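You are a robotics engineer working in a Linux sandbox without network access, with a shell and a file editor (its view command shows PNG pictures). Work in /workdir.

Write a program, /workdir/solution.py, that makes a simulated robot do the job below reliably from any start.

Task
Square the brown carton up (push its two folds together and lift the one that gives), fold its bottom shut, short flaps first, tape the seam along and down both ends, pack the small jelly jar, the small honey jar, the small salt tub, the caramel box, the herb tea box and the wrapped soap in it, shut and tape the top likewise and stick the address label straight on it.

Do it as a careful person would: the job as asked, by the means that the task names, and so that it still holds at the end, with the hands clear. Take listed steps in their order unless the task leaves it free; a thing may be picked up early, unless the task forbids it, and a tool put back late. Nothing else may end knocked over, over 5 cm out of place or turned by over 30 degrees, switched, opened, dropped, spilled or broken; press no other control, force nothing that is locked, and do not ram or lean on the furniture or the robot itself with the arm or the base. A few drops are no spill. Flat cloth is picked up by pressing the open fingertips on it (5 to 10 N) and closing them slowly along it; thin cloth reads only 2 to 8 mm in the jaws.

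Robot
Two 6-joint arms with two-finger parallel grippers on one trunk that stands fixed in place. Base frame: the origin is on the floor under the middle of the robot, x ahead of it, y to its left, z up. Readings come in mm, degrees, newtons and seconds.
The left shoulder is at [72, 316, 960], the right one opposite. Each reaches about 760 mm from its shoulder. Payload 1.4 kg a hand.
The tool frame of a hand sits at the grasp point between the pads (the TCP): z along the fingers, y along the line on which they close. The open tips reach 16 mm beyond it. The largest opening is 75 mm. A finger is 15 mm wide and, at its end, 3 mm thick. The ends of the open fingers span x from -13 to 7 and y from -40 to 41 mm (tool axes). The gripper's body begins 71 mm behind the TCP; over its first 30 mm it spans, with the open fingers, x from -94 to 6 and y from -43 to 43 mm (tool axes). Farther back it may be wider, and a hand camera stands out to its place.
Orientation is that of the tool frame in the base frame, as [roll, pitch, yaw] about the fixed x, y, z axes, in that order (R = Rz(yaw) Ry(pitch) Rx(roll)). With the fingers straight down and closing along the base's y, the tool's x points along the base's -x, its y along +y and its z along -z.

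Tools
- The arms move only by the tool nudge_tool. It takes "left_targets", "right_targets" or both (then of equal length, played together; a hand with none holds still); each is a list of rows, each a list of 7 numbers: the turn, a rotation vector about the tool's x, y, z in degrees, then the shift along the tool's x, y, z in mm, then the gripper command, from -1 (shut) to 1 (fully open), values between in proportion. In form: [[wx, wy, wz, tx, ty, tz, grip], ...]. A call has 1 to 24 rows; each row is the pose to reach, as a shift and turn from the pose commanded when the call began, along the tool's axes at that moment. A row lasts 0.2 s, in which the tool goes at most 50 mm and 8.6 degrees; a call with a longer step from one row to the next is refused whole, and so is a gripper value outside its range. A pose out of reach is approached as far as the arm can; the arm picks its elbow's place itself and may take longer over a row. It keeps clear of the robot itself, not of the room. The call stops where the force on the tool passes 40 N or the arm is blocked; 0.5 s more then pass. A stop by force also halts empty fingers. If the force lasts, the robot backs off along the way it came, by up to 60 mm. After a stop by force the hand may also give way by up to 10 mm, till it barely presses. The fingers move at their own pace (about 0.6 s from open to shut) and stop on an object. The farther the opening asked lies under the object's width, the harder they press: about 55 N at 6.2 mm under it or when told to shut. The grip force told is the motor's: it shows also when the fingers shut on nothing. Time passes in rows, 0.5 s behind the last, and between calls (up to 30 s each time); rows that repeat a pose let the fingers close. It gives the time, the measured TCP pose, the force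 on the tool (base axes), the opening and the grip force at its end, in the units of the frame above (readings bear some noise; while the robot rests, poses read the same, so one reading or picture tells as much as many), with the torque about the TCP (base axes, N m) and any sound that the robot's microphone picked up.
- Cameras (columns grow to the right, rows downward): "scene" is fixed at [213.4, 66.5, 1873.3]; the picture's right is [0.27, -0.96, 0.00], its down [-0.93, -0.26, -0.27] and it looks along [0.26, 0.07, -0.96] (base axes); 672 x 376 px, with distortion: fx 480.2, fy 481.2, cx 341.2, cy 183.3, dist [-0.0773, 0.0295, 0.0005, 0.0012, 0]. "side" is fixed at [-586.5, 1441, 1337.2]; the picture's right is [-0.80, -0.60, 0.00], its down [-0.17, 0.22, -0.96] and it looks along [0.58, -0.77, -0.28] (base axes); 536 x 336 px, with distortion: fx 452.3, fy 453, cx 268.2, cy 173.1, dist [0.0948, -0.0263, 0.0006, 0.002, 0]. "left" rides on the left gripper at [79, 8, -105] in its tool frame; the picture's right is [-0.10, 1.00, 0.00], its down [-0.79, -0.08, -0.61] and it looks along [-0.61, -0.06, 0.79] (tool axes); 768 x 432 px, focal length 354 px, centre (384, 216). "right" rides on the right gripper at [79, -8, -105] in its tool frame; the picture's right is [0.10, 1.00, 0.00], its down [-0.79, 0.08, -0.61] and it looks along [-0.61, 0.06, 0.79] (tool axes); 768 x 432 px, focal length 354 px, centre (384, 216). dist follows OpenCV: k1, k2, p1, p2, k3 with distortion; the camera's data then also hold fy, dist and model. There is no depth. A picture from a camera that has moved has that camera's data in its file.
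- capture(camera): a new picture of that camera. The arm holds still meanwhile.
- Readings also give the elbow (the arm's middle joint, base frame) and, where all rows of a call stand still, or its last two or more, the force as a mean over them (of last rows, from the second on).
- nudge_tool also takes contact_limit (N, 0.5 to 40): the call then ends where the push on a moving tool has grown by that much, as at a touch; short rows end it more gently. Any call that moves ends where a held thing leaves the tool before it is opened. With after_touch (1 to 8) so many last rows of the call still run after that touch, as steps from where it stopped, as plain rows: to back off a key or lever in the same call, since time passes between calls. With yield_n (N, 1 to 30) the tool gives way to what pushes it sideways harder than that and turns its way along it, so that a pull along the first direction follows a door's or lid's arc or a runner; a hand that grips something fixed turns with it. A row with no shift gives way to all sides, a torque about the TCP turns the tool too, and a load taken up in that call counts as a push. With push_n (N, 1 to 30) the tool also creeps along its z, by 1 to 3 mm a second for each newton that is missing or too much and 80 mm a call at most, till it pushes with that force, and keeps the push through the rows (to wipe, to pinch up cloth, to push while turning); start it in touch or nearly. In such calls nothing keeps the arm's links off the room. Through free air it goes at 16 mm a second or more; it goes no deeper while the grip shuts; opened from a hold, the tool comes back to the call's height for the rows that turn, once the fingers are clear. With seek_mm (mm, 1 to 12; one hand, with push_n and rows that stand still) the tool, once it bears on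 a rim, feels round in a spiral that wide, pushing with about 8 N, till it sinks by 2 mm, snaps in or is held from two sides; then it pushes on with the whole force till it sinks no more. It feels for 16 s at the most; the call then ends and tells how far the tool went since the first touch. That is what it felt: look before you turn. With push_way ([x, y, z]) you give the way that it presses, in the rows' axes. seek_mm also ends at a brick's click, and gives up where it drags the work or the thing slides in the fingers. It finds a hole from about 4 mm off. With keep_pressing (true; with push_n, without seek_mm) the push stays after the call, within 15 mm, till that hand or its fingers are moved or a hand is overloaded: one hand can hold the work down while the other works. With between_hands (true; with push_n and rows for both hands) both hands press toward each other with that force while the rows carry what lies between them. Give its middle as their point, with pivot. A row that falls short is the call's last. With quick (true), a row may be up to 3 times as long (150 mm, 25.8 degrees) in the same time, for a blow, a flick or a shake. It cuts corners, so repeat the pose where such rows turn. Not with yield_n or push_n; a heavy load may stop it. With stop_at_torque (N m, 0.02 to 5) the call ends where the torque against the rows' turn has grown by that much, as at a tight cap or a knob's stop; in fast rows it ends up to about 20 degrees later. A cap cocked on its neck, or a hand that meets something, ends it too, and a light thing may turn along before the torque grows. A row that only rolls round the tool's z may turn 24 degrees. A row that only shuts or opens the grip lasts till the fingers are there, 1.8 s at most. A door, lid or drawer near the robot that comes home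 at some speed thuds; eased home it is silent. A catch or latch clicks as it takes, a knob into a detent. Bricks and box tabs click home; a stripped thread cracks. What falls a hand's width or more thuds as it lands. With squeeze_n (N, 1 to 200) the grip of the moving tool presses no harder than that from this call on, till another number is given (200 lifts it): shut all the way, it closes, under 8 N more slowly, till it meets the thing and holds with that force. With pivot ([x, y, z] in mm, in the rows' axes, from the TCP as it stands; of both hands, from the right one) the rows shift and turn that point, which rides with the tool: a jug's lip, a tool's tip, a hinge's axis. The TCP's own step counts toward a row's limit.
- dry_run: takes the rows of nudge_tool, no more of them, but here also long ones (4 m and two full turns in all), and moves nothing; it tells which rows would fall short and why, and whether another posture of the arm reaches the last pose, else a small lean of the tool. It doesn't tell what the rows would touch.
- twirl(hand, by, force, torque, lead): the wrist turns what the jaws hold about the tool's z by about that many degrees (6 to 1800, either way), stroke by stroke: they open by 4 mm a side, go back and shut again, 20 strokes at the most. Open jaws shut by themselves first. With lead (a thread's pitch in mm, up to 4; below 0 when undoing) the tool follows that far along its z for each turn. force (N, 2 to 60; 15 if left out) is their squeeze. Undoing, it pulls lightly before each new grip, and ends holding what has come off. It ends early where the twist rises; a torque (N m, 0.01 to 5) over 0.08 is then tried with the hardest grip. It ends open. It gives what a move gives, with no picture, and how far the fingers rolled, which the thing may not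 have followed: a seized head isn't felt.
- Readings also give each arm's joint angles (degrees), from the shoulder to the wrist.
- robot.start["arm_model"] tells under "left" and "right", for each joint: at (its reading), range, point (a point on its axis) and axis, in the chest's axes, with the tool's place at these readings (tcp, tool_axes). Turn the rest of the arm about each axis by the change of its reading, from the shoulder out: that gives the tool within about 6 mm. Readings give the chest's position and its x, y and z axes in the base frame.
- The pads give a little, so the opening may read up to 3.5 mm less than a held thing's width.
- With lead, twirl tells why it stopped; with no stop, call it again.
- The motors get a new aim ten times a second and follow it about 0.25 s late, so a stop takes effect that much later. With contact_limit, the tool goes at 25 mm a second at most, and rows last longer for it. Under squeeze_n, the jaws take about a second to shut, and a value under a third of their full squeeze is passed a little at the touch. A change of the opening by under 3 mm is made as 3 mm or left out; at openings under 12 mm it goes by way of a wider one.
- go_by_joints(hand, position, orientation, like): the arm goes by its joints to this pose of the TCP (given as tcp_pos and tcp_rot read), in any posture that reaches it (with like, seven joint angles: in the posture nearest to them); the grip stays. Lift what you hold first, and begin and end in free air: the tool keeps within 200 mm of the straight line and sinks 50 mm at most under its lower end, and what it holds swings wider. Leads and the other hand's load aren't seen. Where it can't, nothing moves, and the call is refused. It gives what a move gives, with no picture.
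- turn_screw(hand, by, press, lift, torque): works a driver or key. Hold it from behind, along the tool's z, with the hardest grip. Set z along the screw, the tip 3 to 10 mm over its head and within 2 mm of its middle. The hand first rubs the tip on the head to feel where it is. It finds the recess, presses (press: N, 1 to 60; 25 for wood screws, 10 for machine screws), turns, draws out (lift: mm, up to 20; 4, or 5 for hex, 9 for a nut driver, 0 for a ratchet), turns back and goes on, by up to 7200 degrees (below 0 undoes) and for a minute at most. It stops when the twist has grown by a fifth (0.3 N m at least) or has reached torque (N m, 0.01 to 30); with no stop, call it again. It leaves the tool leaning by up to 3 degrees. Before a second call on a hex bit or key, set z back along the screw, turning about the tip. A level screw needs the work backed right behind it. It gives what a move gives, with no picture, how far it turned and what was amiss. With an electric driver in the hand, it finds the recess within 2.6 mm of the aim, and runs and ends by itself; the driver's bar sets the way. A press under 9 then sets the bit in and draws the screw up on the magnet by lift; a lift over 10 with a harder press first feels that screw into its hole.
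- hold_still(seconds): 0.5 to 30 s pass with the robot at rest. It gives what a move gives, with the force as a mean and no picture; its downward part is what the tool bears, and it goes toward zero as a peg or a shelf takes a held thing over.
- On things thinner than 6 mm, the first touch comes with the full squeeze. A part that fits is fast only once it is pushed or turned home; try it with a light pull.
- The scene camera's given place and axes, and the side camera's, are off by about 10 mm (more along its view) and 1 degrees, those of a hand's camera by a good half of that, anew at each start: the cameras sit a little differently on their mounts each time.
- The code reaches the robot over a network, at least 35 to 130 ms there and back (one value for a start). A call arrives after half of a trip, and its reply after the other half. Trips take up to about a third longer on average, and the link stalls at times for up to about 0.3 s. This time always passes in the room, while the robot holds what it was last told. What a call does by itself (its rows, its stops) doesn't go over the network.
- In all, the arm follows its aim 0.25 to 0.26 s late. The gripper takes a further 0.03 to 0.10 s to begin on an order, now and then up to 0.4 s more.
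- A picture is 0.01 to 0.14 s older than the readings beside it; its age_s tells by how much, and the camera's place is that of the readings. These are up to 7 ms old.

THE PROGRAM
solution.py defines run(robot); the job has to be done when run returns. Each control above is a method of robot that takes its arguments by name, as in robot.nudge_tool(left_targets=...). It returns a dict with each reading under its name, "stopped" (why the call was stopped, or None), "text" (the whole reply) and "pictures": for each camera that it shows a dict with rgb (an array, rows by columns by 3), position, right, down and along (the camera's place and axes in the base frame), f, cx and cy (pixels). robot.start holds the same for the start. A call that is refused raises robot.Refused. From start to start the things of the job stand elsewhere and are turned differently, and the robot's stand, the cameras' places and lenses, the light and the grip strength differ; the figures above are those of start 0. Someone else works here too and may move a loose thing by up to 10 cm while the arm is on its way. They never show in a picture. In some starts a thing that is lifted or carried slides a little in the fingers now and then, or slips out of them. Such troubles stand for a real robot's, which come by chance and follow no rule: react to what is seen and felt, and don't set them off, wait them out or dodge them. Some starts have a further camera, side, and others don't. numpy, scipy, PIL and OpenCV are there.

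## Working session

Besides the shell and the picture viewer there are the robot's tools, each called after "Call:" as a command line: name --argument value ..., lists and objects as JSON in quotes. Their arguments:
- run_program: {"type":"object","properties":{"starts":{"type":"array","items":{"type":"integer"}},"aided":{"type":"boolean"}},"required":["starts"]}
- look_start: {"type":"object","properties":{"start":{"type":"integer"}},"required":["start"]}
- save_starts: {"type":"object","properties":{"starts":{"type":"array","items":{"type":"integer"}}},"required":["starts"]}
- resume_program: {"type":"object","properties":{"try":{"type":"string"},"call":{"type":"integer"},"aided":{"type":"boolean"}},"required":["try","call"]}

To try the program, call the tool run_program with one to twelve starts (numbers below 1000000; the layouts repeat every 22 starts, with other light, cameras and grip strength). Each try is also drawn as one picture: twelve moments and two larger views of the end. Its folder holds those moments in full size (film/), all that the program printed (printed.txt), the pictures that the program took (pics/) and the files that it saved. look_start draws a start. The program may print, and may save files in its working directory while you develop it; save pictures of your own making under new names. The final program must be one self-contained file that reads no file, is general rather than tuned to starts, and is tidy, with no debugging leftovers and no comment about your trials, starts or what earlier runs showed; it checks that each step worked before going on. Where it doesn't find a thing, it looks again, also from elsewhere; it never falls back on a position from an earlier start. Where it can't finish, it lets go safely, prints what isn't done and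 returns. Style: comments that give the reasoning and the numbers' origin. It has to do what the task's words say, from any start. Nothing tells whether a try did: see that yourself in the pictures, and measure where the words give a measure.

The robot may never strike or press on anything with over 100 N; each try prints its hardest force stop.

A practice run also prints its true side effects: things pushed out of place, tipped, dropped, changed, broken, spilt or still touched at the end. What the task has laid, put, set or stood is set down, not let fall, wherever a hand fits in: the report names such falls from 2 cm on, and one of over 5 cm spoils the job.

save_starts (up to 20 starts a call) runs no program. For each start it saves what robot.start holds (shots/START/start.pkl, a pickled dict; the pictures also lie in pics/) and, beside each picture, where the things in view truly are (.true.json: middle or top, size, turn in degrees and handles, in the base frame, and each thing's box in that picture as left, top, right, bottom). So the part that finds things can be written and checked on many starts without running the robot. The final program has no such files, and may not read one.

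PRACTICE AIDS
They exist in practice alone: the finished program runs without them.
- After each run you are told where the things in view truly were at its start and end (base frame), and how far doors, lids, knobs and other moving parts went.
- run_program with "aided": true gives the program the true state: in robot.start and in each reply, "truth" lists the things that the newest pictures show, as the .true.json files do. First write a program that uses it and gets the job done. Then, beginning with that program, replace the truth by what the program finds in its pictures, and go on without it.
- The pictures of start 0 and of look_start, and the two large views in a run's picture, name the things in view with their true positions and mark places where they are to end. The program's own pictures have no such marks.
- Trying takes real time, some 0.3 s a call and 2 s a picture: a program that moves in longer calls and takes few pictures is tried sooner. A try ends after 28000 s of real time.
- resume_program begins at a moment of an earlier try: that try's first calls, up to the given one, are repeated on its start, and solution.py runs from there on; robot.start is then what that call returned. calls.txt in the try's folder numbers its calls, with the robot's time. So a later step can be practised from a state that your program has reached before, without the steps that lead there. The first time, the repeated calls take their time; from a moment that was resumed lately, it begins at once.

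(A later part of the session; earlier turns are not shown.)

```bash
cd /workdir; cat src/d_things.py
```

```text
# =====================================================================================
# The things of the job. Sizes are measured; colour classes take
# warm = (r - b) / sum, green = (2 g - r - b) / sum and the brightness, all against the table.
# =====================================================================================
def card(warm, green, bright):
    return ramp(warm, 0.04, 0.18)


def lit_card(warm, green, bright):
    return np.clip(warm * bright / 0.22, 0, 1.3)


def brown(warm, green, bright):
    return np.minimum(ramp(warm, 0.05, 0.11), ramp(abs(green), 0.11, 0.07))


def vivid(warm, green, bright):
    return ramp(np.hypot(warm, green), 0.03, 0.17)


def grey(warm, green, bright):
    return np.minimum(ramp(np.hypot(warm, green), 0.07, 0.035), ramp(bright, 1.7, 1.3))


def gold(warm, green, bright):
    return np.minimum(ramp(warm, 0.07, 0.13), ramp(green, 0.045, 0.085))


def amber(warm, green, bright):
    return np.minimum(ramp(warm, 0.15, 0.25), ramp(green, -0.03, 0.01))


def orange(warm, green, bright):
    return np.minimum(ramp(warm, 0.22, 0.3), ramp(abs(green + 0.07), 0.09, 0.05))


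def red(warm, green, bright):
    return ramp(green, -0.12, -0.22)


def blue(warm, green, bright):
    return ramp(warm, -0.05, -0.16)


def leaf(warm, green, bright):
    return ramp(green - warm, 0.03, 0.13)


def white(warm, green, bright):
    return np.minimum(ramp(bright, 0.95, 1.65), ramp(np.hypot(warm, green), 0.13, 0.07))


def dark(warm, green, bright):
    return np.minimum(ramp(bright, 0.9, 0.7), ramp(warm, 0.0, -0.06))


LONG, SHORT, FLAP, CARD = 220.0, 150.0, 76.0, 4.0
HALF = SHORT / 2 + CARD  # from the seam to a long wall's outside
RIM = {'a': 47.0, 'n': 50.5}  # the flaps' creases over the walls' middle: short and long flaps
FLAPS = ('a+', 'a-', 'n+', 'n-')


class Carton(Thing):
    """x: the walls' middle (2), the long walls' heading, the walls' angle (90 is square), 4 flap angles.

    a runs along the long walls and n across them; a flap is named by the side that it hangs on.
    Lying on a long wall or on end, it has the flaps at work toward the robot; otherwise they are on top.
    """
    reaches, enough = (20, 14, 10, 7, 5, 3), (0.55, 60)
    slack = 6  # degrees by which a loose flap may differ from what is expected

    def __init__(self, x, state, taped=False):
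        super().__init__('carton', card, np.array(x, float))
        self.state = state  # 'lying', 'on flaps', 'on end' or 'upright'
        self.taped = taped  # whether the flaps at work are

    @property
    def spread(self):
        """Tape fixes the flaps, and with them the walls' angle."""
        return V(25, 25, 10, 0.1 if self.taped or self.state in ('on end', 'upright') else 10, *[0.1 if self.taped else self.slack] * 4)

    def placed(self, x):
        """The middle and the axes: along the long walls, across them, toward the flaps at work."""
        a = toward(x[2])
        if self.state == 'lying':
            return V(x[0], x[1], TABLE + CARD + SHORT / 2 * sind(x[3])), a, Z, np.cross(a, Z)
        if self.state == 'on end':
            return V(x[0], x[1], TABLE + CARD + LONG / 2), Z, np.cross(Z, a), -a
        return V(x[0], x[1], TABLE + RIM['n'] + (FLAP if self.state == 'on flaps' else CARD)), a, np.cross(Z, a), Z

    def panels(self, x):
        """Blocks for the walls, the flaps at work and the other flaps."""
        middle, a, n, w = self.placed(x)
        d = n * sind(x[3]) + a * cosd(x[3])
        walls, flaps, lower = [], [], []
        for key, angle in zip(FLAPS, x[4:]):
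            sign, rim = (1 if key[1] == '+' else -1), RIM[key[0]]
            run, length, shift = (d, SHORT, a * LONG / 2) if key[0] == 'a' else (a, LONG, d * SHORT / 2)
            out = np.cross(run, w)
            out = out * np.sign(out @ shift) * sign
            wall = middle + sign * shift + out * CARD / 2
            walls.append(block(wall, (length / 2, rim, CARD / 2), np.c_[run, w, out]))
            for group, up, t in ((flaps, w, angle), (lower, -w, 90 * (self.state in ('on end', 'upright')))):
                reach, face = up * cosd(t) - out * sind(t), up * sind(t) + out * cosd(t)
                hinge = wall + up * rim - out * CARD / 2
                group.append(block(hinge + reach * FLAP / 2 + face * CARD / 2,
                                   (length / 2 - 3, FLAP / 2, CARD / 2), np.c_[run, reach, face]))
        return walls, flaps, lower

    def parts(self, x):
        return [corners(b) for group in self.panels(x) for b in group]

    def blocks(self):
        return sum(self.panels(self.x), [])

    @property
    def yaws(self):
        return self.x[2] + np.arange(-48, 49, 8)

    def search(self, views, poses):
        """Scores poses by how much more card than anything else the carton's hull covers in the pictures."""
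        hull = np.concatenate(self.parts(np.r_[0, 0, 0, self.x[3:]])) - Z * TABLE
        hull, score = hull[ConvexHull(hull.round(-1)).vertices], np.zeros(len(poses))
        along = toward(poses[:, 2])[:, None]
        hulls = poses[:, None] * LEVEL + along * hull[:, :1] + np.cross(Z, along) * hull[:, 1:2] + Z * (TABLE + hull[:, 2:])
        for view in views:
            gain = cv2.resize((view.map(card) / FULL - 0.5) * (view.hidden == 0), None, fx=1 / 8, fy=1 / 8, interpolation=cv2.INTER_AREA)
            pixels, depth = view.project(hulls)
            area = (view.K[0, 0] * 200 / 8 / max(300, norm(self.p - view.eye))) ** 2
            for i in np.nonzero(depth.min(1) > 20)[0]:
                mask = np.zeros(gain.shape, np.uint8)
                fill(mask, (pixels[i] - 3.5) / 8)
                score[i] += gain[mask > 0].sum() / area
        return score

    def cover(self, views, flap, angle):
        """How much more card than anything else its outline would hold with one flap at this angle, in square cm."""
        total, parts = 0, self.parts(np.where(np.arange(8) == 4 + FLAPS.index(flap), angle, self.x))
        for view in views:
            mask = np.zeros(view.hidden.shape, np.uint8)
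            for pixels, depth in map(view.project, parts):
                if depth.min() > 20:
                    fill(mask, pixels)
            gains = view.map(card)[(mask > 0) & (view.hidden == 0)] / FULL - 0.5
            total += gains.sum() * (norm(self.top - view.eye) / view.K[0, 0] / 10) ** 2
        return total

    @property
    def top(self):
        """The middle of the face that the shut flaps make."""
        return self.placed(self.x)[0] + Z * (RIM['n'] + 2)

    def expect(self, **angles):
        """Sets flap angles, named far (a+), near (a-), left (n+) and right (n-)."""
        for name, angle in angles.items():
            self.x[4 + ('far', 'near', 'left', 'right').index(name)] = angle


class Sheet(Thing):
    """The upper faces of the flat carton. Its cut edges lie in shadow, so these give the sharper outline."""
    spread = V(40, 40, 10)
    reaches, enough = (20, 14, 8, 5, 3), (0.3, 60)
    yaws = np.arange(-150, -29, 6)

    def __init__(self, x=None):
        super().__init__('flat carton', lit_card, x)

    def parts(self, x):
        a = toward(x[2])  # to the right; the short wall lies on the left and slopes down to its fold
        faces = []
        for u0, u1, w0, w1 in ((-185, -35, -47, 47), (-35, 185, -50.5, 50.5), (-182, -39, 47, 123),
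                               (-182, -39, -123, -47), (-31, 181, 50.5, 126.5), (-31, 181, -126.5, -50.5)):
            faces.append(np.array([V(x[0], x[1], TABLE + 13 + min(u + 35, 0) * 0.035) + a * u + np.cross(Z, a) * w
                                   for u in (u0, u1) for w in (w0, w1)]))
        return faces

    def blocks(self):
        return [block(self.p + Z * 7, (185, 127, 7), rot(Z, self.x[2]))]

    def probes(self):
        inside = grid(np.linspace(-165, 165, 6), np.linspace(-108, 108, 4), [10])
        outside = np.r_[grid((-205, 205), (-90, 0, 90), [5]), grid(np.linspace(-150, 150, 4), (-147, 147), [5])]
        return [(inside, card, 1), (outside, card, 0)]


def ring(radius, z, count=8):
    return toward(np.arange(count) * 360 / count) * radius + Z * z


def rim(half_length, half_width, z):
    u, w = np.linspace(-half_length, half_length, 9), np.linspace(-half_width, half_width, 7)
    return np.r_[grid(u, w[[0, -1]], [z]), grid(u[[0, -1]], w, [z])]


def local(x, points):
    """Points given in a thing's own axes (heights over the table), in the base frame."""
    return V(x[0], x[1], TABLE) + np.asarray(points, float) @ rot(Z, x[2]).T


# Length, width and height, whether it is round, the colour of its top and that of its sides.
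GOODS = {'herb tea box': (V(50, 50, 64), False, leaf, leaf), 'jelly jar': (V(52, 52, 62), True, gold, red),
         'salt tub': (V(50, 50, 60), True, brown, blue), 'caramel box': (V(52, 40, 60), False, vivid, orange),
         'honey jar': (V(52, 52, 62), True, gold, amber), 'soap': (V(54, 42, 34), False, white, None)}


class Item(Thing):
    def __init__(self, name):
        self.size, self.round, self.top, self.side = GOODS[name]
        super().__init__(name, vivid if self.side else white)
        self.weight, self.holder = 1.5 if self.round else 0.7, None
        self.hold = 0.75 * self.size[2]  # the height at which it is pinched: high, so that the hand needn't go deep into the carton
        self.turns = (0,) if self.round else range(0, 90 if self.size[0] == self.size[1] else 180, 30)

    def solid(self, x):
        length, width, height = self.size
        if self.round:
            return local(x, np.r_[ring(width / 2, 0, 20), ring(width / 2, height - 12, 20), ring(24, height, 20)])
        return local(x, grid((-length / 2, length / 2), (-width / 2, width / 2), (0, height)))

    def parts(self, x):
        # The soap's sides are as grey as the table: only its top stands out.
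        return [self.solid(x) if self.side else self.solid(x)[1::2]]

    def bulk(self):
        return [self.solid(self.x)]

    def blocks(self):
        return [block(self.p + Z * self.size[2] / 2, self.size / 2, rot(Z, self.x[2]))]

    def probes(self):
        height = self.size[2]
        return [(ring(13, height, 6), self.top, 1), (ring(50, height), self.top, 0), (ring(60, 0), grey, 1)] \
            + [(ring(20, 12), self.side, 1)] * bool(self.side)


class Gun(Thing):
    """x: the middle of the handle and the heading from there toward the roller. It lies on its side."""
    AXIS = 29.0  # the height of its middle plane
    yaws = np.arange(0, 360, 8)

    def __init__(self, x=None):
        super().__init__('tape gun', vivid, x)

    def parts(self, x):
        handle = np.r_[grid((-55, 69), (-12, 12), (17, 43)), grid((-55, 69), (-8, 8), (13, 47))]
        return [local(x, handle), local(x, np.r_[ring(53.5, 4, 24), ring(53.5, 55, 24)] + V(132, 25, 0))]

    def bulk(self):
        return self.parts(self.x) + [local(self.x, grid((190, 247), (-46, 0), (4, 54)))]

    def blocks(self):
        return [block(local(self.x, middle), half, rot(Z, self.x[2])) for middle, half in
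                (((10, 0, 29), (66, 12, 17)), ((133, 20, 29), (54, 59, 29)), ((215, -23, 29), (33, 24, 29)))]

    def probes(self):
        return [(grid((-45, 0, 45), [0], [38]), red, 1), (ring(22, 54, 6) + V(133, 25, 0), red, 1),
                (np.r_[grid((-45, 0, 45), (-30, 30), [38]), ring(47, 54) + V(133, 25, 0)], red, 0)]


class Label(Thing):
    """x: the label's middle on its feeder, and the heading from its free end to its far end."""
    yaws = np.arange(-60, 61, 8)

    def __init__(self, height=75.0):
        super().__init__('label', white)
        self.height = height

    def parts(self, x):
        return [local(x, grid((-57, 57), (-38, 38), [self.height]))]

    def bulk(self):
        return [corners(b) for b in self.blocks()]

    def blocks(self):
        return [block(local(self.x, (26, 0, 37.5)), (59, 60, 37.5), rot(Z, self.x[2])),
                block(local(self.x, (-40, 0, 74)), (17, 38, 1), rot(Z, self.x[2]))]

    def probes(self):
        return [(grid((-50, -15, 15, 50), (-30, 30), [self.height]), white, 1),
                (np.r_[grid((-5, 30, 65), (-49, 49), [self.height]), grid([70], (-25, 0, 25), [self.height])], dark, 1)]


class Board(Thing):
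    """The card of instructions, 410 x 300, which leans back by 30 degrees. x: its foot's middle and facing."""
    yaws = np.arange(-16, 17, 4)
    LEAN = rot(Y, 30)

    def __init__(self):
        super().__init__('instruction board', brown)

    def face(self, points):
        return V(*[(0, -u, w) for u, w in points]) @ self.LEAN.T + Z * 8

    def parts(self, x):
        return [local(x, self.face([(u, w) for u in (-205, 205) for w in (0, 300)]))]

    def blocks(self):
        return [block(local(self.x, self.face([(0, 150)])[0] + X * 40), (40, 205, 150), rot(Z, self.x[2]) @ self.LEAN)]

    def probes(self):
        drawn = [(u + d, w) for u, w in ((-152, 213), (-52, 222), (48, 226), (148, 228), (-150, 128), (-52, 138),
                                         (48, 120), (-100, 32), (100, 62)) for d in (-15, 15)]
        blank = [(u, w) for u in (-105, 0, 100) for w in (130, 225)] + [(u, w) for u in (-150, -50, 50, 150)
                                                                        for w in (90, 178)] + [(0, 50), (150, 135)]
        return [(self.face(drawn), brown, 1), (self.face(blank), brown, 0)]

    def bulk(self):
        return []

    def confirm(self, views, others, pose):
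        self.x = pose
        return self.score > 0.3


def locate(bot, views, thing, near=None, within=130):
    """Searches the table, or the part round `near`, and fits the best match. Tells whether it is convincing."""
    xs, ys = (np.arange(230, 960, 10), np.arange(-650, 800, 10)) if near is None else \
        (np.arange(c - within, c + within + 1, 10) for c in near[:2])
    poses = grid(xs, ys, thing.yaws)
    for box in bot.obstacles(thing):
        poses = poses[block_distance(poses * LEVEL + Z * box[0][2], box) > 12]
    score = thing.search(views, poses) if len(poses) else np.zeros(1)
    before, trials = thing.x, [(False, 0, 0, thing.x)]
    for _ in range(3):
        thing.score = score.max()
        if thing.score < 0.015 or max(trial[:2] for trial in trials) > (True, thing.enough[0] + 0.12):
            break
        pose = poses[score.argmax()]
        for turn in thing.turns:
            thing.x = before
            trials.append((thing.confirm(views, bot.things, pose + Z * turn), thing.support, thing.found, thing.x))
        score = score * (norm((poses - pose) * V(1, 1, 2 * (len(thing.yaws) > 1))) > 40)
    good, thing.support, thing.found, x = max(trials, key=lambda trial: trial[:2])
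    thing.x = x if good else before
    return good


def find_fence(views):
    """The y at which the grey table ends on the right. A fence may stand right there."""
    ys = np.arange(-440, -800, -10.0)
    points = grid(np.arange(430, 800, 20), ys, [TABLE]).reshape(-1, len(ys), 3)
    total, count = (a.sum(0) for a in sightings(views, grey, points))
    share = total / (count + 1)
    return ys[np.cumsum(share - 0.45).argmax()]
```

```bash
cd /workdir; cat src/c_see.py
```

```text
# =====================================================================================
# Seeing. Things are unions of convex parts, and their outlines are fitted to colour edges.
# The same fit, with the arms' errors set free, calibrates the arms and the cameras.
# =====================================================================================
FULL = 190  # colour classes are kept as bytes, with room for a third more than a full match


class View:
    """One picture, scaled so that the grey table reads (1, 1, 1), and its camera's place."""

    def __init__(self, picture, bot, arm=None):
        self.K = np.array([[picture['f'], 0, picture['cx']],
                           [0, picture.get('fy', picture['f']), picture['cy']], [0, 0, 1.0]])
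        raw = np.asarray(picture['rgb'], np.uint8)
        if picture.get('dist') is not None:
            raw = cv2.undistort(raw, self.K, np.asarray(picture['dist'], float))
        self.raw, self.arm, self.maps = raw, arm, {}
        u, _, vt = np.linalg.svd(np.c_[picture['right'], picture['down'], picture['along']])
        self.told = np.asarray(picture['position'], float), u @ vt
        self.postures = [(a, a.joints(), a.gap) for a in bot.arms]
        if arm:
            q = arm.joints()
            self.q, self.gap, self.torque = q - PLAY * arm.lag / STICTION, arm.gap, arm.torque(q, arm.push)
            p, R, _ = forward(arm.side, q)
            self.mount = R.T @ (self.told[0] - p), R.T @ self.told[1]
        self.error = arm.error if arm else bot.scene_error
        self.place()
        self.grey = self.table_grey(bot.greys.setdefault(arm.name if arm else 'scene', []))

    @property
    def rgb(self):
        return cv2.GaussianBlur(self.raw.astype(np.float32), (0, 0), 0.7) / self.grey

    def pose(self, error):
        if not self.arm:
            return self.told[0] + error[:3], rv(error[3:]) @ self.told[1]
        p, R, _ = forward(self.arm.side, self.q + error[OFFSET] + error[FLEX] * self.torque)
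        T, shift = self.arm.foot(error)
        return T @ (p + R @ (self.mount[0] + error[CAM_SHIFT])) + shift, T @ R @ rv(error[CAM_TURN]) @ self.mount[1]

    def place(self):
        """Takes up the present calibration, and marks what the robot itself hides."""
        self.eye, self.axes = self.pose(self.error)
        self.hidden = np.where(self.raw.max(-1) == 0, 1, 0).astype(np.uint8)
        for arm, q, gap in self.postures:
            middles, radii = arm.balls(q, gap)
            skip = HAND_BALLS if arm is self.arm else 0
            for pixel, depth, r in zip(*self.project(middles[skip:]), radii[skip:]):
                if depth > 1.5 * r and abs(pixel).max() < 3000:
                    cv2.circle(self.hidden, tuple(map(int, pixel)), int(self.K[0, 0] * (r + 10) / depth), 1, -1)
        if self.arm:
            g = self.gap / 2
            finger = [(7, g - 2, 19), (7, g + 5, 19), (-12, g - 2, 17), (-26, g - 2, -20), (-92, g - 2, -50),
                      (8, g + 32, -50), (8, g + 32, -72), (8, g - 2, -72)]
            slides = [(x, y, z) for x in (8, -94) for y in (-g - 30, g + 30) for z in (-60, -72)]
            for part in (V(*finger), V(*finger) * V(1, -1, 1), V(*slides)):
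                Q = (part - self.mount[0] - self.error[CAM_SHIFT]) @ self.mount[1] @ self.K.T
                fill(self.hidden, Q[:, :2] / Q[:, 2:])

    def project(self, points):
        Q = (points - self.eye) @ self.axes @ self.K.T
        return Q[..., :2] / np.maximum(Q[..., 2:], 1), Q[..., 2]

    def ray(self, pixels):
        return np.c_[pixels, np.ones(len(pixels))] @ np.linalg.inv(self.K).T @ self.axes.T

    def sample(self, image, points):
        """The picture's values at these points, and which of the points are in sight."""
        pixels, depth = self.project(points)
        height, width = self.hidden.shape
        u, v = np.rint(np.clip(pixels, -1, 2000)).astype(int).T
        u, v = u.T, v.T
        seen = (depth > 30) & (u >= 0) & (v >= 0) & (u < width) & (v < height)
        u, v = u * seen, v * seen
        return image[v, u], seen & (self.hidden[v, u] == 0)

    def table_grey(self, known):
        """The table's colour. A camera keeps its cast, so a picture with little table in it takes that of the others."""
        rgb, seen = self.sample(self.raw, grid(np.arange(330, 760, 8), np.arange(-540, 640, 8), [TABLE]))
        rgb = rgb[seen] + 1.0
        dull = rgb[(np.ptp(rgb, axis=1) < 0.22 * rgb.max(1)) & (rgb.max(1) > 50)]
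        if len(dull) > 100:
            known.append(np.median(dull, 0))
        return np.float32(known[-1] if len(dull) > 100 else np.median(known or self.raw.reshape(-1, 3), 0))

    def map(self, colour):
        """How well each pixel fits a colour class, from 0 to FULL."""
        if colour not in self.maps:
            r, g, b = np.moveaxis(self.rgb, -1, 0)
            total = r + g + b + 0.3  # the constant keeps the grain of dark pixels out
            self.maps[colour] = (FULL * colour((r - b) / total, (2 * g - r - b) / total, total / 3.3)).astype(np.uint8)
        return self.maps[colour]


def sightings(views, colour, points):
    """The sum of a colour class over the views that show each point, and their number."""
    samples = [view.sample(view.map(colour), points) for view in views]
    return sum(value * seen / FULL for value, seen in samples), sum(seen for _, seen in samples)


def fill(image, pixels):
    hull = cv2.convexHull(np.clip(pixels * 4, -30000, 30000).astype(np.int32))
    cv2.fillConvexPoly(image, hull, 1, shift=2)


def ramp(x, zero, one):
    return np.clip((x - zero) / (one - zero), 0, 1)


class Thing:
    """Something to be seen: x holds its pose, `spread` how far a fit may expect to move each entry."""
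    spread = V(25, 25, 15)
    reaches, enough = (12, 8, 5, 3), (0.45, 15)  # for a fit: the search widths, and the least support and points
    yaws, turns = (0,), (0,)  # the headings that a search tries, and those that the fits after it add

    def __init__(self, name, colour, x=None):
        self.name, self.colour, self.x = name, colour, x
        self.support = 0.0  # the share of its visible outline that the last fit found
        self.found = 0  # the number of outline points that it found

    @property
    def p(self):
        return V(self.x[0], self.x[1], TABLE)

    def parts(self, x):
        raise NotImplementedError

    def search(self, views, poses):
        """Scores poses by the thing's probes: groups of (points in its axes, colour, wanted 1 or 0).

        Each group gives the mean agreement over all sightings of its points; the worst group counts most.
        """
        score, alive = np.ones(len(poses)), np.arange(len(poses))
        for points, colour, wanted in self.probes():
            for some in np.array_split(alive, len(alive) // 8000 + 1):
                along = toward(poses[some, 2])[:, None]
                world = (poses[some, None] * LEVEL + along * points[:, :1]
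                         + np.cross(Z, along) * points[:, 1:2] + Z * (TABLE + points[:, 2:]))
                total, count = (a.sum(1) for a in sightings(views, colour, world))
                score[some] *= (total if wanted else count - total) / (count + 0.3 * len(points))
            keep = score[alive] >= 0.25 * score[alive].max()
            score[alive[~keep]] = 0
            alive = alive[keep]
        return score

    def bulk(self):
        """The parts that can hide other things."""
        return self.parts(self.x)

    def confirm(self, views, others, pose):
        """Fits the outline from this pose on, and tells whether enough of it was there."""
        self.x = pose if self.x is None else np.r_[pose, self.x[3:]]
        fit(views, [self], others, self.reaches)
        return self.support > self.enough[0] and self.found > self.enough[1]


def outline(view, thing, others):
    """Points every 5 px on the thing's outline: the corners they lie between, pixels, normals."""
    shape = view.hidden.shape
    own, hidden = np.zeros(shape, np.uint8), view.hidden.copy()
    for other in others:
        if other is not thing and other.x is not None:
            for part in other.bulk():
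                pixels, depth = view.project(part)
                if depth.min() > 20:
                    fill(hidden, pixels + 3 * unit(pixels - pixels.mean(0)))
    rows, first = [], 0
    for part in thing.parts(thing.x):
        pixels, depth = view.project(part)
        if depth.min() > 20:
            fill(own, pixels)
            hull = cv2.convexHull(pixels.astype(np.float32), returnPoints=False)[:, 0]
            for i, j in zip(hull, np.roll(hull, -1)):
                edge = pixels[j] - pixels[i]
                count = min(int(norm(edge) / 5 + 0.6), 200)
                if count:
                    t = (np.arange(count) + 0.5) / count
                    normal = unit(V(edge[1], -edge[0]))
                    # Even steps in the picture are uneven along the edge itself.
                    rows.append(np.c_[np.full((count, 2), (first + i, first + j)),
                                      t * depth[i] / (t * depth[i] + (1 - t) * depth[j]),
                                      pixels[i] + t[:, None] * edge, np.tile(normal, (count, 1))])
        first += len(part)
    rows = np.concatenate(rows) if rows else np.zeros((0, 7))
    rows = rows[(rows[:, 3:5] > 6).all(1) & (rows[:, 3:5] < V(*shape[::-1]) - 7).all(1)]
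    u, v = np.rint(rows[:, 3:5] + 2.5 * rows[:, 5:]).astype(int).T
    return rows[(own[v, u] == 0) & (hidden[v, u] == 0)], hidden


def find_edges(image, hidden, rows, reach):
    """For each outline point, how far out along its normal the colour steps down, and how much."""
    half = max(2.0, reach / 3)
    steps = np.arange(-reach - half, reach + half + 0.01, half / 4)
    grid = (rows[:, None, 3:5] + rows[:, None, 5:] * steps[:, None]).astype(np.float32)
    values = cv2.remap(image, grid[..., 0], grid[..., 1], cv2.INTER_LINEAR)
    blind = cv2.remap(hidden, grid[..., 0], grid[..., 1], cv2.INTER_NEAREST, borderValue=1)
    window = np.lib.stride_tricks.sliding_window_view
    drop = window(values, 9, 1) @ V(1, 1, 1, 1, 0, -1, -1, -1, -1) / (4 * FULL) * (window(blind, 9, 1).max(-1) == 0)
    steps = steps[4:-4]
    k = (drop * (1 - 0.3 * abs(steps) / reach)).argmax(1)
    i, inner = np.arange(len(k)), k.clip(1, len(steps) - 2)
    a, b, c = drop[i, inner - 1], drop[i, inner], drop[i, inner + 1]
    offset = steps[inner] + half / 4 * np.clip(0.5 * (a - c) / np.minimum(a - 2 * b + c, -1e-6), -1, 1)
    return offset, b * (k == inner)


SCENE_SPREAD = V(8, 8, 15, 0.8, 0.8, 0.8)  # the scene camera is told to about 10 mm and 1 degree
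SHAKE = V(1, 1, 1, 0.15, 0.15, 0.15)  # what calibration leaves of one picture's own error


def fit(views, things, others=(), reaches=(12, 8, 5, 3, 3), calibrate=False, spread=None):
    """Gauss-Newton fit of the things' poses, with the edges searched ever nearer (px)."""
    cameras = {v.arm: v.error for v in views} if calibrate else {}
    errors = list(cameras.values())
    shakes = [np.zeros(6) for _ in views]
    for t in things:
        t.x = np.array(t.x, float)
    unknown = errors + [t.x for t in things] + shakes
    sigma = np.concatenate([arm.spread if arm else SCENE_SPREAD for arm in cameras]
                           + [t.spread if spread is None else spread for t in things] + [SHAKE] * len(views))
    first = dict(zip(map(id, unknown), np.cumsum([0] + [len(u) for u in unknown])))
    prior = np.concatenate([arm.usual if arm else np.zeros(6) for arm in cameras] + unknown[len(errors):])

    def columns(u):
        return slice(first[id(u)], first[id(u)] + len(u))

    for reach in reaches:
        H, g = np.diag(sigma ** -2.0), (prior - np.concatenate(unknown)) / sigma ** 2
        points = [np.concatenate(t.parts(t.x)) for t in things]
        slopes = [np.stack([(np.concatenate(t.parts(t.x + 0.1 * d)) - P) / 0.1 for d in np.eye(len(t.x))], -1)
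                  for t, P in zip(things, points)]
        counts = np.zeros((len(things), 2))
        for view, shake in zip(views, shakes):
            eye, axes = view.pose(view.error)
            view.eye, view.axes = eye + shake[:3], rv(shake[3:]) @ axes
            if calibrate:
                moved = [view.pose(view.error + 0.01 * d) for d in np.eye(len(view.error))]
                sway = np.array([np.r_[e - eye, rotvec(a @ axes.T)] for e, a in moved]).T / 0.01
            for thing, P, dP, count in zip(things, points, slopes, counts):
                rows, hidden = outline(view, thing, others)
                if len(rows) < 3:
                    continue
                zoom = view.K[0, 0] / norm(thing.p - view.eye)  # px per mm
                offset, drop = find_edges(view.map(thing.colour), hidden, rows, max(3, reach * min(1, 1.5 * zoom)))
                i, j, t = rows[:, 0].astype(int), rows[:, 1].astype(int), rows[:, 2:3]
                sight = P[i] * (1 - t) + P[j] * t - view.eye
                n = rows[:, 5:]
                pull = np.c_[n, -(n * rows[:, 3:5]).sum(1)] @ view.K @ view.axes.T / (sight @ view.axes[:, 2:])
                J = np.zeros((len(rows), len(prior)))
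                J[:, columns(thing.x)] = np.einsum('ni,nik->nk', pull, dP[i] * (1 - t[..., None]) + dP[j] * t[..., None])
                J[:, columns(shake)] = -np.c_[pull, np.radians(np.cross(sight, pull))]
                if calibrate:
                    J[:, columns(view.error)] = J[:, columns(shake)] @ sway
                scale = max(1.0, reach / 3)
                weight = ramp(drop, 0.15, 0.45) / (scale ** 2 + offset ** 2)
                H += J.T @ (J * weight[:, None])
                g += J.T @ (weight * offset)
                count += ((drop > 0.2) & (abs(offset) < 2)).sum(), len(rows)
        step = np.linalg.solve(H, g)
        for u in unknown:
            u += step[columns(u)]
    for arm in filter(None, cameras):
        arm.recalibrate()
    for view in views:
        view.eye, view.axes = view.pose(view.error)
    doubt = np.sqrt(np.diag(np.linalg.inv(H)))
    for thing, (found, tried) in zip(things, counts):
        thing.found, thing.support, thing.doubt = int(found), found / max(tried, 1), doubt[columns(thing.x)]


def grid(xs, ys, zs):
    return np.stack(np.meshgrid(xs, ys, zs, indexing='ij'), -1).reshape(-1, 3).astype(float)


def find_mount(arm, views):
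    """Where the camera sits on the hand, from the two open fingertips.

    They are what stays dark in all pictures. Their ends lie at (4.3, +-39, 16) in tool axes.
    """
    grey = np.max([v.rgb.mean(-1) for v in views], 0)
    dark = (grey < 0.5 * (np.percentile(grey[300:350, 150:620], 20) + np.median(grey[110:150, 220:550])))
    count, labels = cv2.connectedComponents(dark.astype(np.uint8))
    tips = []
    for x0, x1 in ((220, 384), (384, 550)):
        finger = np.bincount(labels[260:300, x0:x1].ravel(), minlength=count + 1)[1:].argmax() + 1
        ys, xs = np.nonzero(labels[:, x0:x1] == finger)
        if len(ys):
            tips.append((x0 + xs[ys <= ys.min() + 2].mean(), ys.min() - 1.0, 1))
    if len(tips) == 2:
        view = views[0]
        rays = unit(V(*tips) @ np.linalg.inv(view.K).T @ view.mount[1].T)
        across = [np.eye(3) - np.outer(r, r) for r in rays]
        ends = [V(4.3, k * (view.gap / 2 + 1.5), 16) for k in (-1, 1)]
        eye = np.linalg.solve(sum(across), sum(A @ e for A, e in zip(across, ends)))
        if norm(eye - view.mount[0]) < 40 and max(norm(A @ (e - eye)) for A, e in zip(across, ends)) < 1.5:
            arm.error[CAM_SHIFT] = arm.usual[CAM_SHIFT] = eye - view.mount[0]
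            arm.spread[CAM_SHIFT] = 0.7
            return True
    return False
```

```bash
cd /workdir; cat src/f_carry.py src/k_pack.py src/z_run.py; cat dev/off.py; dev/l1.sh 115 98 'CKPT seal' | tail -40
```

```text
# =====================================================================================
# Carrying the goods
# =====================================================================================
PINCH = V(-3, 0, 6)  # the middle of what the pads touch in a shallow grip


def grips(item):
    """Tool axes that close level on the item: from all sides, leaning about the closing line."""
    headings = np.arange(0, 360, 15) if item.round else item.x[2] + np.arange(0, 360, 90)
    return np.array([tool(lean, yaw=h) for h in headings for lean in (0, -10, 10, -20, 20, 30, 40, 50)])


def rate_grips(bot, arm, item, Rs, p):
    """The merit of coming down with these tool axes on the item as it would stand at p."""
    tcps = (p + Z * item.hold - Rs @ PINCH)[:, None] + V(0 * Z, 65 * Z)
    merit = bot.rate(arm, tcps, Rs[:, None], 75, bot.obstacles(item), 8, False, weight=3)
    return merit + 12 * (-Rs[:, 2, 2] - 1)


def width_in(item, R):
    return item.size[1] if item.round else abs(R[:, 1] @ rot(Z, item.x[2])) @ item.size


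def take(bot, arm, item, choose):
    """Picks the item up with the tool axes that choose() gives for it as it stands."""
    for _ in range(4):
        R, yaw = choose(), item.x[2]
        bot.go(arm, item.p + Z * (item.size[2] + 55), R, 1, point=PINCH)
        if follow(bot, item, arm) > 25 or not item.round and abs(wrap(item.x[2] - yaw, 90)) > 20:
            continue
        R = R if item.round else rot(Z, wrap(item.x[2] - yaw, 90)) @ R
        p, width = item.p + Z * item.hold, width_in(item, R)
        bot.play({arm: arm.plan([(p + Z * 40, R), (p + Z * 15,), (p,)], PINCH, step=20)})
        if arm.at(PINCH)[2] < p[2] + 8:  # otherwise a finger stands on something
            # Thin cartons are spoilt by a hard grip; glass is heavier and takes more.
            bot.play({arm: arm.plan([(None, None, -1)])}, squeeze_n=25 if item.round else 12)
            if abs(arm.gap - width + 1) < 6:
                arm.load = item.weight, PINCH + R.T @ Z * (item.size[2] / 2 - item.hold)
                arm.held, item.grasp = V((*(PINCH + R.T @ Z * (27 - item.hold)), 27)), (R, item.x[2])
                bot.move(arm, p + Z * 80, point=PINCH, step=25)
                if arm.gap > width - 8:
                    bot.things.remove(item)
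                    item.holder = arm
                    return
                arm.load = arm.held = None
        bot.play({arm: arm.plan([(None, None, 1), (p + Z * 80,)], PINCH)})
    raise Failed(f'the {item.name} could not be picked up')


def put(bot, arm, item, p, R, rise=70):
    """Sets the held item down at p with the tool at R. If it slips out on the way, it is looked for."""
    width, grip = width_in(item, item.grasp[0]), p + Z * item.hold
    bot.go(arm, grip + Z * rise, R, point=PINCH)
    if arm.gap > width - 8:
        bot.play({arm: arm.plan([(grip + Z * 15,)], PINCH, step=25) + arm.plan([(grip,)], PINCH, rows=1)})
    held = arm.gap > width - 8
    arm.load = arm.held = item.holder = None
    bot.play({arm: arm.plan([(None, None, opening(min(75, width + 12)))])}, squeeze_n=200)
    bot.move(arm, grip + Z * rise, point=PINCH, step=25)
    item.x = V(p[0], p[1], item.grasp[1] + heading(R @ item.grasp[0].T @ X))
    bot.things.append(item)
    if not held:
        look_for(bot, item, [], [arm])


def hand_for(bot, item):
    return bot.left if item.round else bot.right


def easiest(bot, items):
    """Of these items the one that leaves the hand most room, or a neighbour that has to go first."""
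    def merit(item):
        return rate_grips(bot, hand_for(bot, item), item, grips(item), item.p).max()

    best = max(items, key=merit)
    if merit(best) > 12:
        return best
    return max([item for item in bot.items if item in bot.things and norm(item.p - best.p) < 110], key=merit)


def free_spot(bot, item, zone):
    """A place outside the zone where the upright hand reaches the item well."""
    spots = grid(np.arange(max(bot.edge + 60, 290), 620, 15), np.arange(bot.fence + 85, 660, 15), [TABLE])
    out = norm((spots - base(hand_for(bot, item).side)) * LEVEL)
    room, at_gun = distance(spots + Z * 30, bot.obstacles(item)), distance(spots, hand_zone(bot.right, [gun_grip(bot.gun.x)]))
    merit = np.minimum(room, 70) - 5 * np.maximum(42 - room, 0) - 3 * np.maximum(40 - distance(spots, zone), 0) \
        - 0.7 * np.maximum(40 - at_gun, 0) - 0.02 * norm(spots - item.p) - 0.5 * np.maximum(out - 450, 0) - np.maximum(270 - out, 0)
    return spots[merit.argmax()]


def best_turn(bot, arm, item, R, spot):
    """The merit of setting the item down there from this grip, and the tool axes that do it best."""
    turns = np.arange(-90, 91, 15)
    Rs = rv(turns[:, None] * Z) @ R
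    merit = rate_grips(bot, arm, item, Rs, spot) - 0.02 * abs(turns)
    return merit.max(), Rs[merit.argmax()]


def put_aside(bot, arm, zone):
    item = next(item for item in bot.items if item.holder is arm)
    spot = free_spot(bot, item, zone)
    put(bot, arm, item, spot, best_turn(bot, arm, item, item.grasp[0], spot)[1])


def set_aside(bot, item, zone):
    arm, spot = hand_for(bot, item), free_spot(bot, item, zone)

    def choose():
        Rs = grips(item)
        merit = rate_grips(bot, arm, item, Rs, item.p)
        return Rs[max(merit.argsort()[-10:], key=lambda i: merit[i] + best_turn(bot, arm, item, Rs[i], spot)[0])]

    take(bot, arm, item, choose)
    put_aside(bot, arm, zone)


def hand_zone(arm, poses):
    """Where goods would be in the way of the open hand at these poses."""
    return [block(middle * LEVEL + Z * TABLE, (radius, radius, 99)) for pose in poses
            for middle, radius in zip(*arm.balls(arm.reach(*pose)[0], 75)) if middle[2] - radius < TABLE + 70]


def clear_for(bot, arm, poses, margin=28):
    zone = hand_zone(arm, poses)
    for item in bot.items:
        if zone and item in bot.things and distance(item.p, zone) < margin:
            set_aside(bot, item, zone + standing_zone(bot))
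# =====================================================================================
# Packing. The hand has to go 12 cm down between the standing flaps. Each arm fills the row along its own
# long wall, with its camera outside that flap. The ends of a row are reached by setting the item down
# tilted: let go, it settles outward. The low soap needs the whole hand inside.
# =====================================================================================
FLOOR = 8.0  # the top of the shut flaps
# Each item's place along the seam and left of it, and the camera's heading against the seam.
CELLS = {'jelly jar': (76, 42, 90), 'honey jar': (-72, 42, 90), 'salt tub': (2, 46, 90),
         'caramel box': (-72, -42, -90), 'herb tea box': (70, -42, -90), 'soap': (0, -30, 180)}


def lining(bot):
    """What the hand may meet in the carton."""
    walls, flaps, _ = bot.carton.panels(bot.carton.x)
    return walls + flaps + [block(local(bot.carton.x, (a, n, FLOOR + size[2] / 2)), size / 2, rot(Z, bot.carton.x[2]))
                            for a, n, size in bot.packed]


def stowing(bot, arm, item, lean, width):
    """The best way to stand the item near its cell: its merit, the place, and the pinch and tool axes at release."""
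    carton, blocks, cell = bot.carton, lining(bot), V(*CELLS[item.name])

    def poses(x):  # x: place (2), the camera's heading, the tilt of the item's top (2), the height of release
        tilt = np.c_[x[:, 3:5], 0 * x[:, 0]] @ rot(Z, carton.x[2]).T + 1e-6 * X
        T, edge = rv(np.cross(Z, tilt)), unit(tilt) * width / 2
        foot = local(carton.x, np.c_[x[:, :2], FLOOR + abs(x[:, 5])])
        pinch = foot + edge + np.einsum('kij,kj->ki', T, Z * item.hold - edge)
        return foot, pinch, T @ rv(Z * (carton.x[2] + x[:, 2:3] + 180)) @ tool(lean)

    def merit(x):
        foot, pinch, Rs = poses(x)
        tcps = np.stack([pinch - Rs @ (PINCH + Z * back) for back in (0, 20)], 1)
        hand = bot.rate(arm, tcps, Rs[:, None], width + 8, blocks, 8, False, ((), ()), 2)
        tilt = norm(x[:, 3:5])
        return hand + 2 * np.minimum(distance(foot + Z * 20, blocks) - item.size[0] / 2, 4) - 0.25 * norm(x[:, :2] - cell[:2]) \
            - abs(x[:, 2] - cell[2]) * (0.02 if item.round else 0.2) - 0.1 * tilt - 2 * np.maximum(tilt - 22, 0) \
            - 0.3 * abs(x[:, 5]) - 3 * np.maximum(abs(x[:, 5]) - 12, 0)

    starts = [np.r_[cell, -cell[0] / 4, across, 4] for across in (-10, 0, 10)]
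    x, best = climb(starts, (2, 2, 5, 2, 2, 2), merit)
    return (best, x[:2], *(part[0] for part in poses(x[None])[1:]))


def way_out(bot, arm, item, pinch, R, gap):
    """Poses from the release up to where the item clears the flaps. The hand leans as its reach requires."""
    ways, blocks = [(pinch, R), (pinch - R[:, 2] * 20, R)], lining(bot)
    shifts, turns = grid((-7, 0, 7), (-7, 0, 7), [22]), grid((-5, 0, 5), (-5, 0, 5), [0])
    shifts, turns = np.repeat(shifts, 9, 0), np.tile(turns, (9, 1))
    while ways[-1][0][2] < bot.carton.top[2] + FLAP + item.size[2]:
        ps, Rs = ways[-1][0] + shifts, rv(turns) @ ways[-1][1]
        merit = bot.rate(arm, (ps - Rs @ PINCH)[:, None], Rs[:, None], gap, blocks, 15, False, ((), ()))
        i = (merit - 0.1 * norm(shifts * LEVEL) - 0.1 * norm(turns)).argmax()
        ways.append((ps[i], Rs[i]))
    return ways


def stow(bot, item):
    """Stands the item in the carton. Tells whether it got there: it may slip out of the fingers on the way."""
    arm, carton, rated = hand_for(bot, item), bot.carton, {}

    def merit(R):
        key = round(np.degrees(np.arcsin(-R[2, 0]))), round(width_in(item, R))
        if key not in rated:
            rated[key] = stowing(bot, arm, item, *key)[0]
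        return rated[key]

    def merits():
        Rs = grips(item)
        Rs = Rs[abs(Rs[:, 2, 0]) < sind(25)]
        return Rs, rate_grips(bot, arm, item, Rs, item.p), V(*map(merit, Rs))

    def choose():
        Rs, taking, placing = merits()
        return Rs[(taking + 2 * placing).argmax()]

    def way_in():
        R = item.grasp[0]
        width = width_in(item, R)
        _, place, pinch, R = stowing(bot, arm, item, np.degrees(np.arcsin(-R[2, 0])), width)
        return place, way_out(bot, arm, item, pinch, R, width + 8)[::-1]

    if merits()[1].max() < 22:  # the steep hand doesn't get at it where it stands
        set_aside(bot, item, packing_zone(bot))
    take(bot, arm, item, choose)
    width = width_in(item, item.grasp[0])
    given = 0 * X
    # How far the hand may stay behind, since a hard push on a flap's edge would bend it, and how far it goes aside:
    for patience, aside in ((14, 0), (14, 8), (14, -8), (20, 14), (20, -14), (34, 4)):
        carton.x[4:] = 1
        hover(bot, carton, lambda: {arm: (*way_in()[1][0], None, PINCH)}, [bot.other(arm)])
        if arm.gap < width - 8:
            arm.load = arm.held = item.holder = None
            bot.things.append(item)
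            look_for(bot, item, [], [arm])
            return False
        place, ways = way_in()
        ways = [(p + given * aside, R) for p, R in ways]
        for i, way in enumerate(ways):
            bot.move(arm, *way, point=PINCH, step=16)
            if arm.behind > patience:
                break
        short = arm.at(PINCH)[2] - ways[-1][0][2]
        LOG('   short', round(short), 'gap', arm.gap)  #D
        if short < patience:
            bot.move(arm, arm.aim[0] - Z * 7)  # the planned release is about that high
            arm.load = arm.held = item.holder = None
            bot.play({arm: arm.plan([(None, None, opening(width + 9))])}, squeeze_n=200)
            bot.packed.append((*place, item.size))
        elif not given.any():  # it stands on something: a slanting touch has pushed it away from that, a level one tipped it there
            given = unit((arm.pose()[0] - arm.aim[0]) * LEVEL + 1e-6 * X)
        bot.play({arm: arm.plan(ways[i::-1], PINCH, step=25)})
        if not item.holder:
            it(bot)  #D
            return True
    raise Failed(f'the {item.name} does not go into the carton')


def packing_zone(bot):
    return [block(local(bot.carton.x, 0 * X), (150, 130, 99), rot(Z, bot.carton.x[2]))]


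def pack(bot):
    bot.packed, bot.carton.slack = [], 1  # seen edge-on, the unbent flaps are better known than they are measured
    for name in CELLS:
        item = next(item for item in bot.items if item.name == name)
        for _ in range(3):
            if (first := easiest(bot, [item])) is item:
                break
            set_aside(bot, first, packing_zone(bot) + [block(item.p, (70, 70, 99))])
        watch(bot, bot.other(hand_for(bot, item)))
        if not any(stow(bot, item) for _ in range(3)):
            raise Failed(f'the {name} keeps slipping out')
    bot.carton.slack = Carton.slack
    watch(bot, *bot.arms)
# =====================================================================================
# The job
# =====================================================================================
def shut_bottom(bot):
    stand_on_flaps(bot)
    fold(bot)


def shut_top(bot):
    slide(bot, bot.places['folding top'] - 4 * Z)
    fold(bot)


STEPS = (('finding the things', lambda bot: survey(bot, look_round(bot))),
         ('squaring the carton up', square_up),
         ('folding its bottom shut', shut_bottom),
         ('taping the bottom', lambda bot: seal(bot, bot.places['bottom'])),
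         ('turning the carton over', turn_over),
         ('packing it', pack),
         ('folding its top shut', shut_top),
         ('taping the top', lambda bot: seal(bot, bot.places['top'])),
         ('sticking the label on', stick_label),
         ('putting the tape gun back', return_gun))


def let_go_of_all(bot):
    """Ends all pushes, sets down what the hands hold, and draws them off whatever they touch."""
    bot.move_both(*[(*arm.pose(), None, 0 * X) for arm in bot.arms], rows=4)
    for arm in bot.arms:
        if arm.held is not None and arm.load:
            if bot.gun not in bot.things and arm is bot.right:
                put_gun(bot)
            else:
                put_aside(bot, arm, packing_zone(bot))
        else:
            bot.move(arm, grip=max(arm.grip, opening(30)))
            back = arm.aim[0] - arm.aim[1][:, 2] * 60
            bot.move(arm, back, arm.reaching(arm.aim[1], back), step=20)


def attempt(bot, step):
    """Runs a step, and tells what kept it from being done."""
    try:
        step(bot)
    except (Failed, bot.robot.Refused) as trouble:
        return str(trouble)


def run(robot):
    bot = Bot(robot)
    for i, (_, step) in enumerate(STEPS):
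        if trouble := attempt(bot, step):
            print(f'Stopped: {trouble}. Not done: ' + ', '.join(name for name, _ in STEPS[i:]) + '.')
            attempt(bot, let_go_of_all)
            attempt(bot, return_gun)
            break
    attempt(bot, rest)
"""offline harness"""
import glob,pickle,sys,os,time,json
exec('\n'.join(open(f).read() for f in sorted(glob.glob('/workdir/src/*.py'))+['/workdir/dev/hooks.py']))
sys.path.insert(0,'/workdir'); from mont import mont
class Fake: pass
def blank():
    r=Fake(); r.start=pickle.load(open('/workdir/shots/17/start.pkl','rb')); return Bot(r)
def folder(run,s): return f'/workdir/runs/{int(run):03d}_start{s}'
def state(run,s,ck):
    b=blank(); load(b,f'{folder(run,s)}/ck_{ck}.pkl'); return b
def pictures(run,s,pick=lambda L:True,raw=False,b=None):
    """views as the program had them; raw: without calibration"""
    d=folder(run,s); b=b or blank(); views=[]; T={}
    Ls=pickle.load(open(d+'/pics.pkl','rb')); files=sorted(glob.glob(d+'/pics/*.png'))[-len(Ls):]
    for L,file in zip(Ls,files):
        assert L['cam'] in file
        if not pick(L): continue
        b.reading=L['r']
        for a in b.arms:
            a.__dict__.update({k:v for k,v in L['arms'][a.name].items() if k!='error'})
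            if not raw: a.error[:]=L['arms'][a.name]['error']; a.recalibrate()
        if not raw: b.scene_error[:]=L['scene_error']
        v=View(dict(L['pic'],rgb=cv2.imread(file)[:,:,::-1].copy()),b,getattr(b,L['cam'],None)); v.L=L; views.append(v)
        T.update({t['name']:t for t in L['r'].get('truth',[])})
    return b,views,T
def draw(v,things,others=()):
    im=np.clip(v.rgb*120,0,255).astype(np.uint8)[:,:,::-1].copy(); im[v.hidden>0]=im[v.hidden>0]//2+V(60,0,0).astype(np.uint8)
    for t in things:
        if t.x is None: continue
        rows,h=outline(v,t,others)
        if len(rows):
            o,d=find_edges(v.map(t.colour),h,rows,3)
            for r,o,d in zip(rows,o,d): cv2.circle(im,tuple(np.rint(r[3:5]).astype(int).tolist()),1,(0,255,0) if d>.2 and abs(o)<2 else (0,0,255),-1)
    return im[::-1,::-1].copy() if v.arm else im
class Sim:
    """ideal stand-in: arms go where told; for catching bugs and clearances"""
    def __init__(s,b): s.b=b; s.t=0
    def reading(s):
        r=dict(s.b.reading); r.update(clock=s.t,stopped=None,text='')
        for a in s.b.arms:
            p,R,_=forward(a.side,a.goal); r[a.name+'_tcp_pos']=p; r[a.name+'_tcp_rot']=Rotation.from_matrix(R).as_euler('xyz',degrees=True)
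            g=(a.grip+1)*37.5; r[a.name+'_finger_gap']=g if g>1 else s.width(a)
        return r
    def width(s,a):
        p,R=a.aim
        if a.held is not None and len(a.held)==1: return s.w
        if a.side==1 and (a.held is not None or norm(s.b.gun.p-p)<70): return 23
        for t in s.b.items:
            if norm(t.p+Z*45-p)<35: s.w=width_in(t,R)-1; return s.w
        return 3 if DEV.get('flap',1) else 0
    def nudge_tool(s,**k): s.b.heard+='rip'; s.t+=.5+.2*len(k.get('left_targets') or k['right_targets']); return s.reading()
    def go_by_joints(s,**k): return s.reading()
    def hold_still(s,seconds): s.t+=seconds; return s.reading()
def dry(b,*fs,verbose=0):
    global follow,st,gt,LOG,glance,recognise,it,lt,bare
    glance=it=lt=lambda *a:True; bare=lambda b:0
    def recognise(bot,c,*o,**k): watch(bot,*bot.arms); bot.things[0]=bot.carton=c; c.x[3]=91; return []
    b.robot=Sim(b); b.reading=b.robot.reading(); st=gt=lambda *a:None
    def follow(bot,t,*c):
        return 0
    out=[]; mins={}
    def play(self,plans,**kw):
        n=max(map(len,plans.values())); Q={a:np.array([r[0] for r in pl+pl[-1:]*(n-len(pl))]) for a,pl in plans.items()}
        for a,pl in plans.items():
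            q=Q[a]; M=np.minimum(q-Q_LO,Q_HI-q); M[:,2]=np.minimum(M[:,2],q[:,2]-FORE_BEND-20); m=M.min(); j=M.min(0).argmin()+1
            mid,rad=a.balls(q,(pl[-1][1]+1)*37.5); o=self.other(a); om,orad=o.balls(Q.get(o,o.goal[None]))
            D={'table':mid[...,2]-TABLE,'mount':block_distance(mid,self.room[0]),'fence':block_distance(mid,self.room[1]),'arm':(norm(mid[:,:,None]-om[:,None])-orad).min(-1)}
            for t in self.things:
                if t is self.carton and not DEV.get('carton') or t is self.gun and norm(t.p-a.aim[0])<190 or isinstance(t,Item) and norm(t.p-a.aim[0])<170 and abs(a.aim[1][2,1])<.05 and (a.grip>-1 or a.held is not None): continue
                D[t.name[:5]]=distance(mid,t.blocks())
            c=(99,'')
            for k,d in D.items():
                d=d-rad; d[:,FINGER_ENDS]=99
                if k=='table' and a.held is not None: d[:,HAND_BALLS:HAND_BALLS+len(a.held)]=99
                c=min(c,(d.min(),f'{k}{d.min(0).argmin()}'))
            who=_who(); k=who.split('<')[-1] if who.startswith(('go<','lift<')) else who.split('<')[0]; k=k+a.name[0].upper()
            e=mins.get(k,((99,0),(99,''))); mins[k]=min(e[0],(m,j)),min(e[1],c)
            if who.startswith('drag'): DEV['dragged']=1
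        return _p(self,plans,**kw)
    Bot.play=play; LOG=print if verbose else (lambda *a:None); DEV['dragged']=0
    try:
        for f in fs: f(b)
    except Failed as e: print('FAILED',e)
    print(f't{b.robot.t:.0f}',' '.join(f'{k}:'+f'J{j}={m:.0f} '*int(m<4)+f'{w}={c:.0f}'*int(c<3) for k,((m,j),(c,w)) in mins.items() if m<4 or c<3))
#246 seize_gun | r [618 -307 726] e[-2 -1 -1] f[0.1 0.2 0.1] g75
#247 seize_gun | r [619 -307 726] e[-1 0 -1] f[0.1 0.1 -0.1] g22
#248 seize_gun | r [621 -308 768] e[1 -2 -4] f[-1.8 -0.5 2.4] g22
#249 lift | r [620 -308 831] e[0 -2 -1] f[-1.7 -0.3 2 ] g22
 saw carton [497 -57 -33 88 85 83 53 58] moved 5 sup 0.87/198 cin [494, -52, 891] yaw -33.0; fb=53 rb=89 ft=2 lw=88 rw=88
beside 52.13300807568878 72.40403338215319 [446.5 -24.2 899 ] [0.4 -0.3 -0.9]
#252 go | l [446 -22 969] e[-1 3 0] f[0.4 -0.3 -0.6] g75
#253 hold_shut | l [440 -21 903] e[-6 3 4] f[2.4 -1.6 -24.6] g44
 ! 255 stopped in row 19 (right hand): the held thing left the tool; the commanded pose is now the measured one heard: thud stopped in row 19 (right hand): the held thing
#255 go | r [631 -201 1219] e[0 0 0] f[0 0 -0] g0
 dq [0.3 -1.9 1.1 -3.4 -1.5 6.7]
#256 go | r [585 -90 1118] e[-4 2 9] f[3.5 1.6 -2 ] g0
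 anchored [0.5 -2.5 -0.2 -12.7 0 -3.4] 369
 ! Failed: the tape gun slipped out
#258 lift | l [435 -16 947] e[-6 6 -8] f[-0.2 0.3 3.5] g44
 dq [3.6 2.7 -4.3 7.5 6.2 0.6]
#259 go | l [240 335 981] e[-3 4 7] f[1.5 -1.3 -9.6] g44
 anchored [-0.3 -0.2 -0.1 2.5 -0.2 -0.5] 374
#262 go | r [620 -307 828] e[-1 0 1] f[-0 -0.4 -0.2] g0
#263 go | r [304 -232 987] e[-2 1 0] f[0.5 -0 -0.8] g75
#266 go | l [305 233 985] e[-1 0 -2] f[-0.1 -0.4 1.1] g75
 recognise on flaps [0.61, 0.72] [495 -27 -43 86 86 87 56 57]
#270 go | r [573 -237 928] e[-2 0 0] f[-0.9 -0.4 1.6] g75
#272 go | r [306 -233 986] e[0 0 -1] f[0.1 -0.2 0.1] g75
 saw carton [494 -27 -43 86 85 87 56 58] moved 0 sup 0.74/254 cin [491, -24, 891] yaw -44.0; bb=53 fb=53 lb=89 rb=89 ft=1 lt=1 lw=88
 tape 7 12 10 0 0 0 4 12 10 4 0 1
 recognise on flaps [0.74] [495 -27 -43 86 85 88 56 57]
 standing [56 57]
#282 go | l [504 103 836] e[1 2 1] f[-0.2 -1.9 -1.8] g0
#283 shove | l [485 85 821] e[-4 -1 -13] f[0.5 -0.4 0.8] g0
#284 shove | l [485 76 842] e[4 0 7] f[0.1 -0.8 0.4] g0
#285 shove | l [472 68 834] e[-1 0 -1] f[0.3 -0.9 -0.3] g0
#286 shove | l [466 59 836] e[1 0 1] f[0 -0.9 -0.6] g0
#287 shove | l [463 57 835] e[0 1 0] f[0.1 -1.2 -1 ] g0
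#288 shove | l [462 56 835] e[0 -1 0] f[0.1 -0.9 -0.6] g0
#289 shove | l [477 71 838] e[1 0 3] f[-0.1 0.2 -0.8] g0
#290 go | l [304 234 985] e[-2 1 -2] f[0.4 -0 -0.1] g75
 saw carton [468 -44 -31 88 84 87 56 58] moved 13 sup 0.84/319 cin [463, -43, 891] yaw -31.0; bb=53 fb=53 lb=89 rb=89 ft=1 lw=88 rw=88
 ! Failed: the right hand cannot reach [850 -265 833]
FAILED seal the right hand cannot reach [850 -265 833]
```

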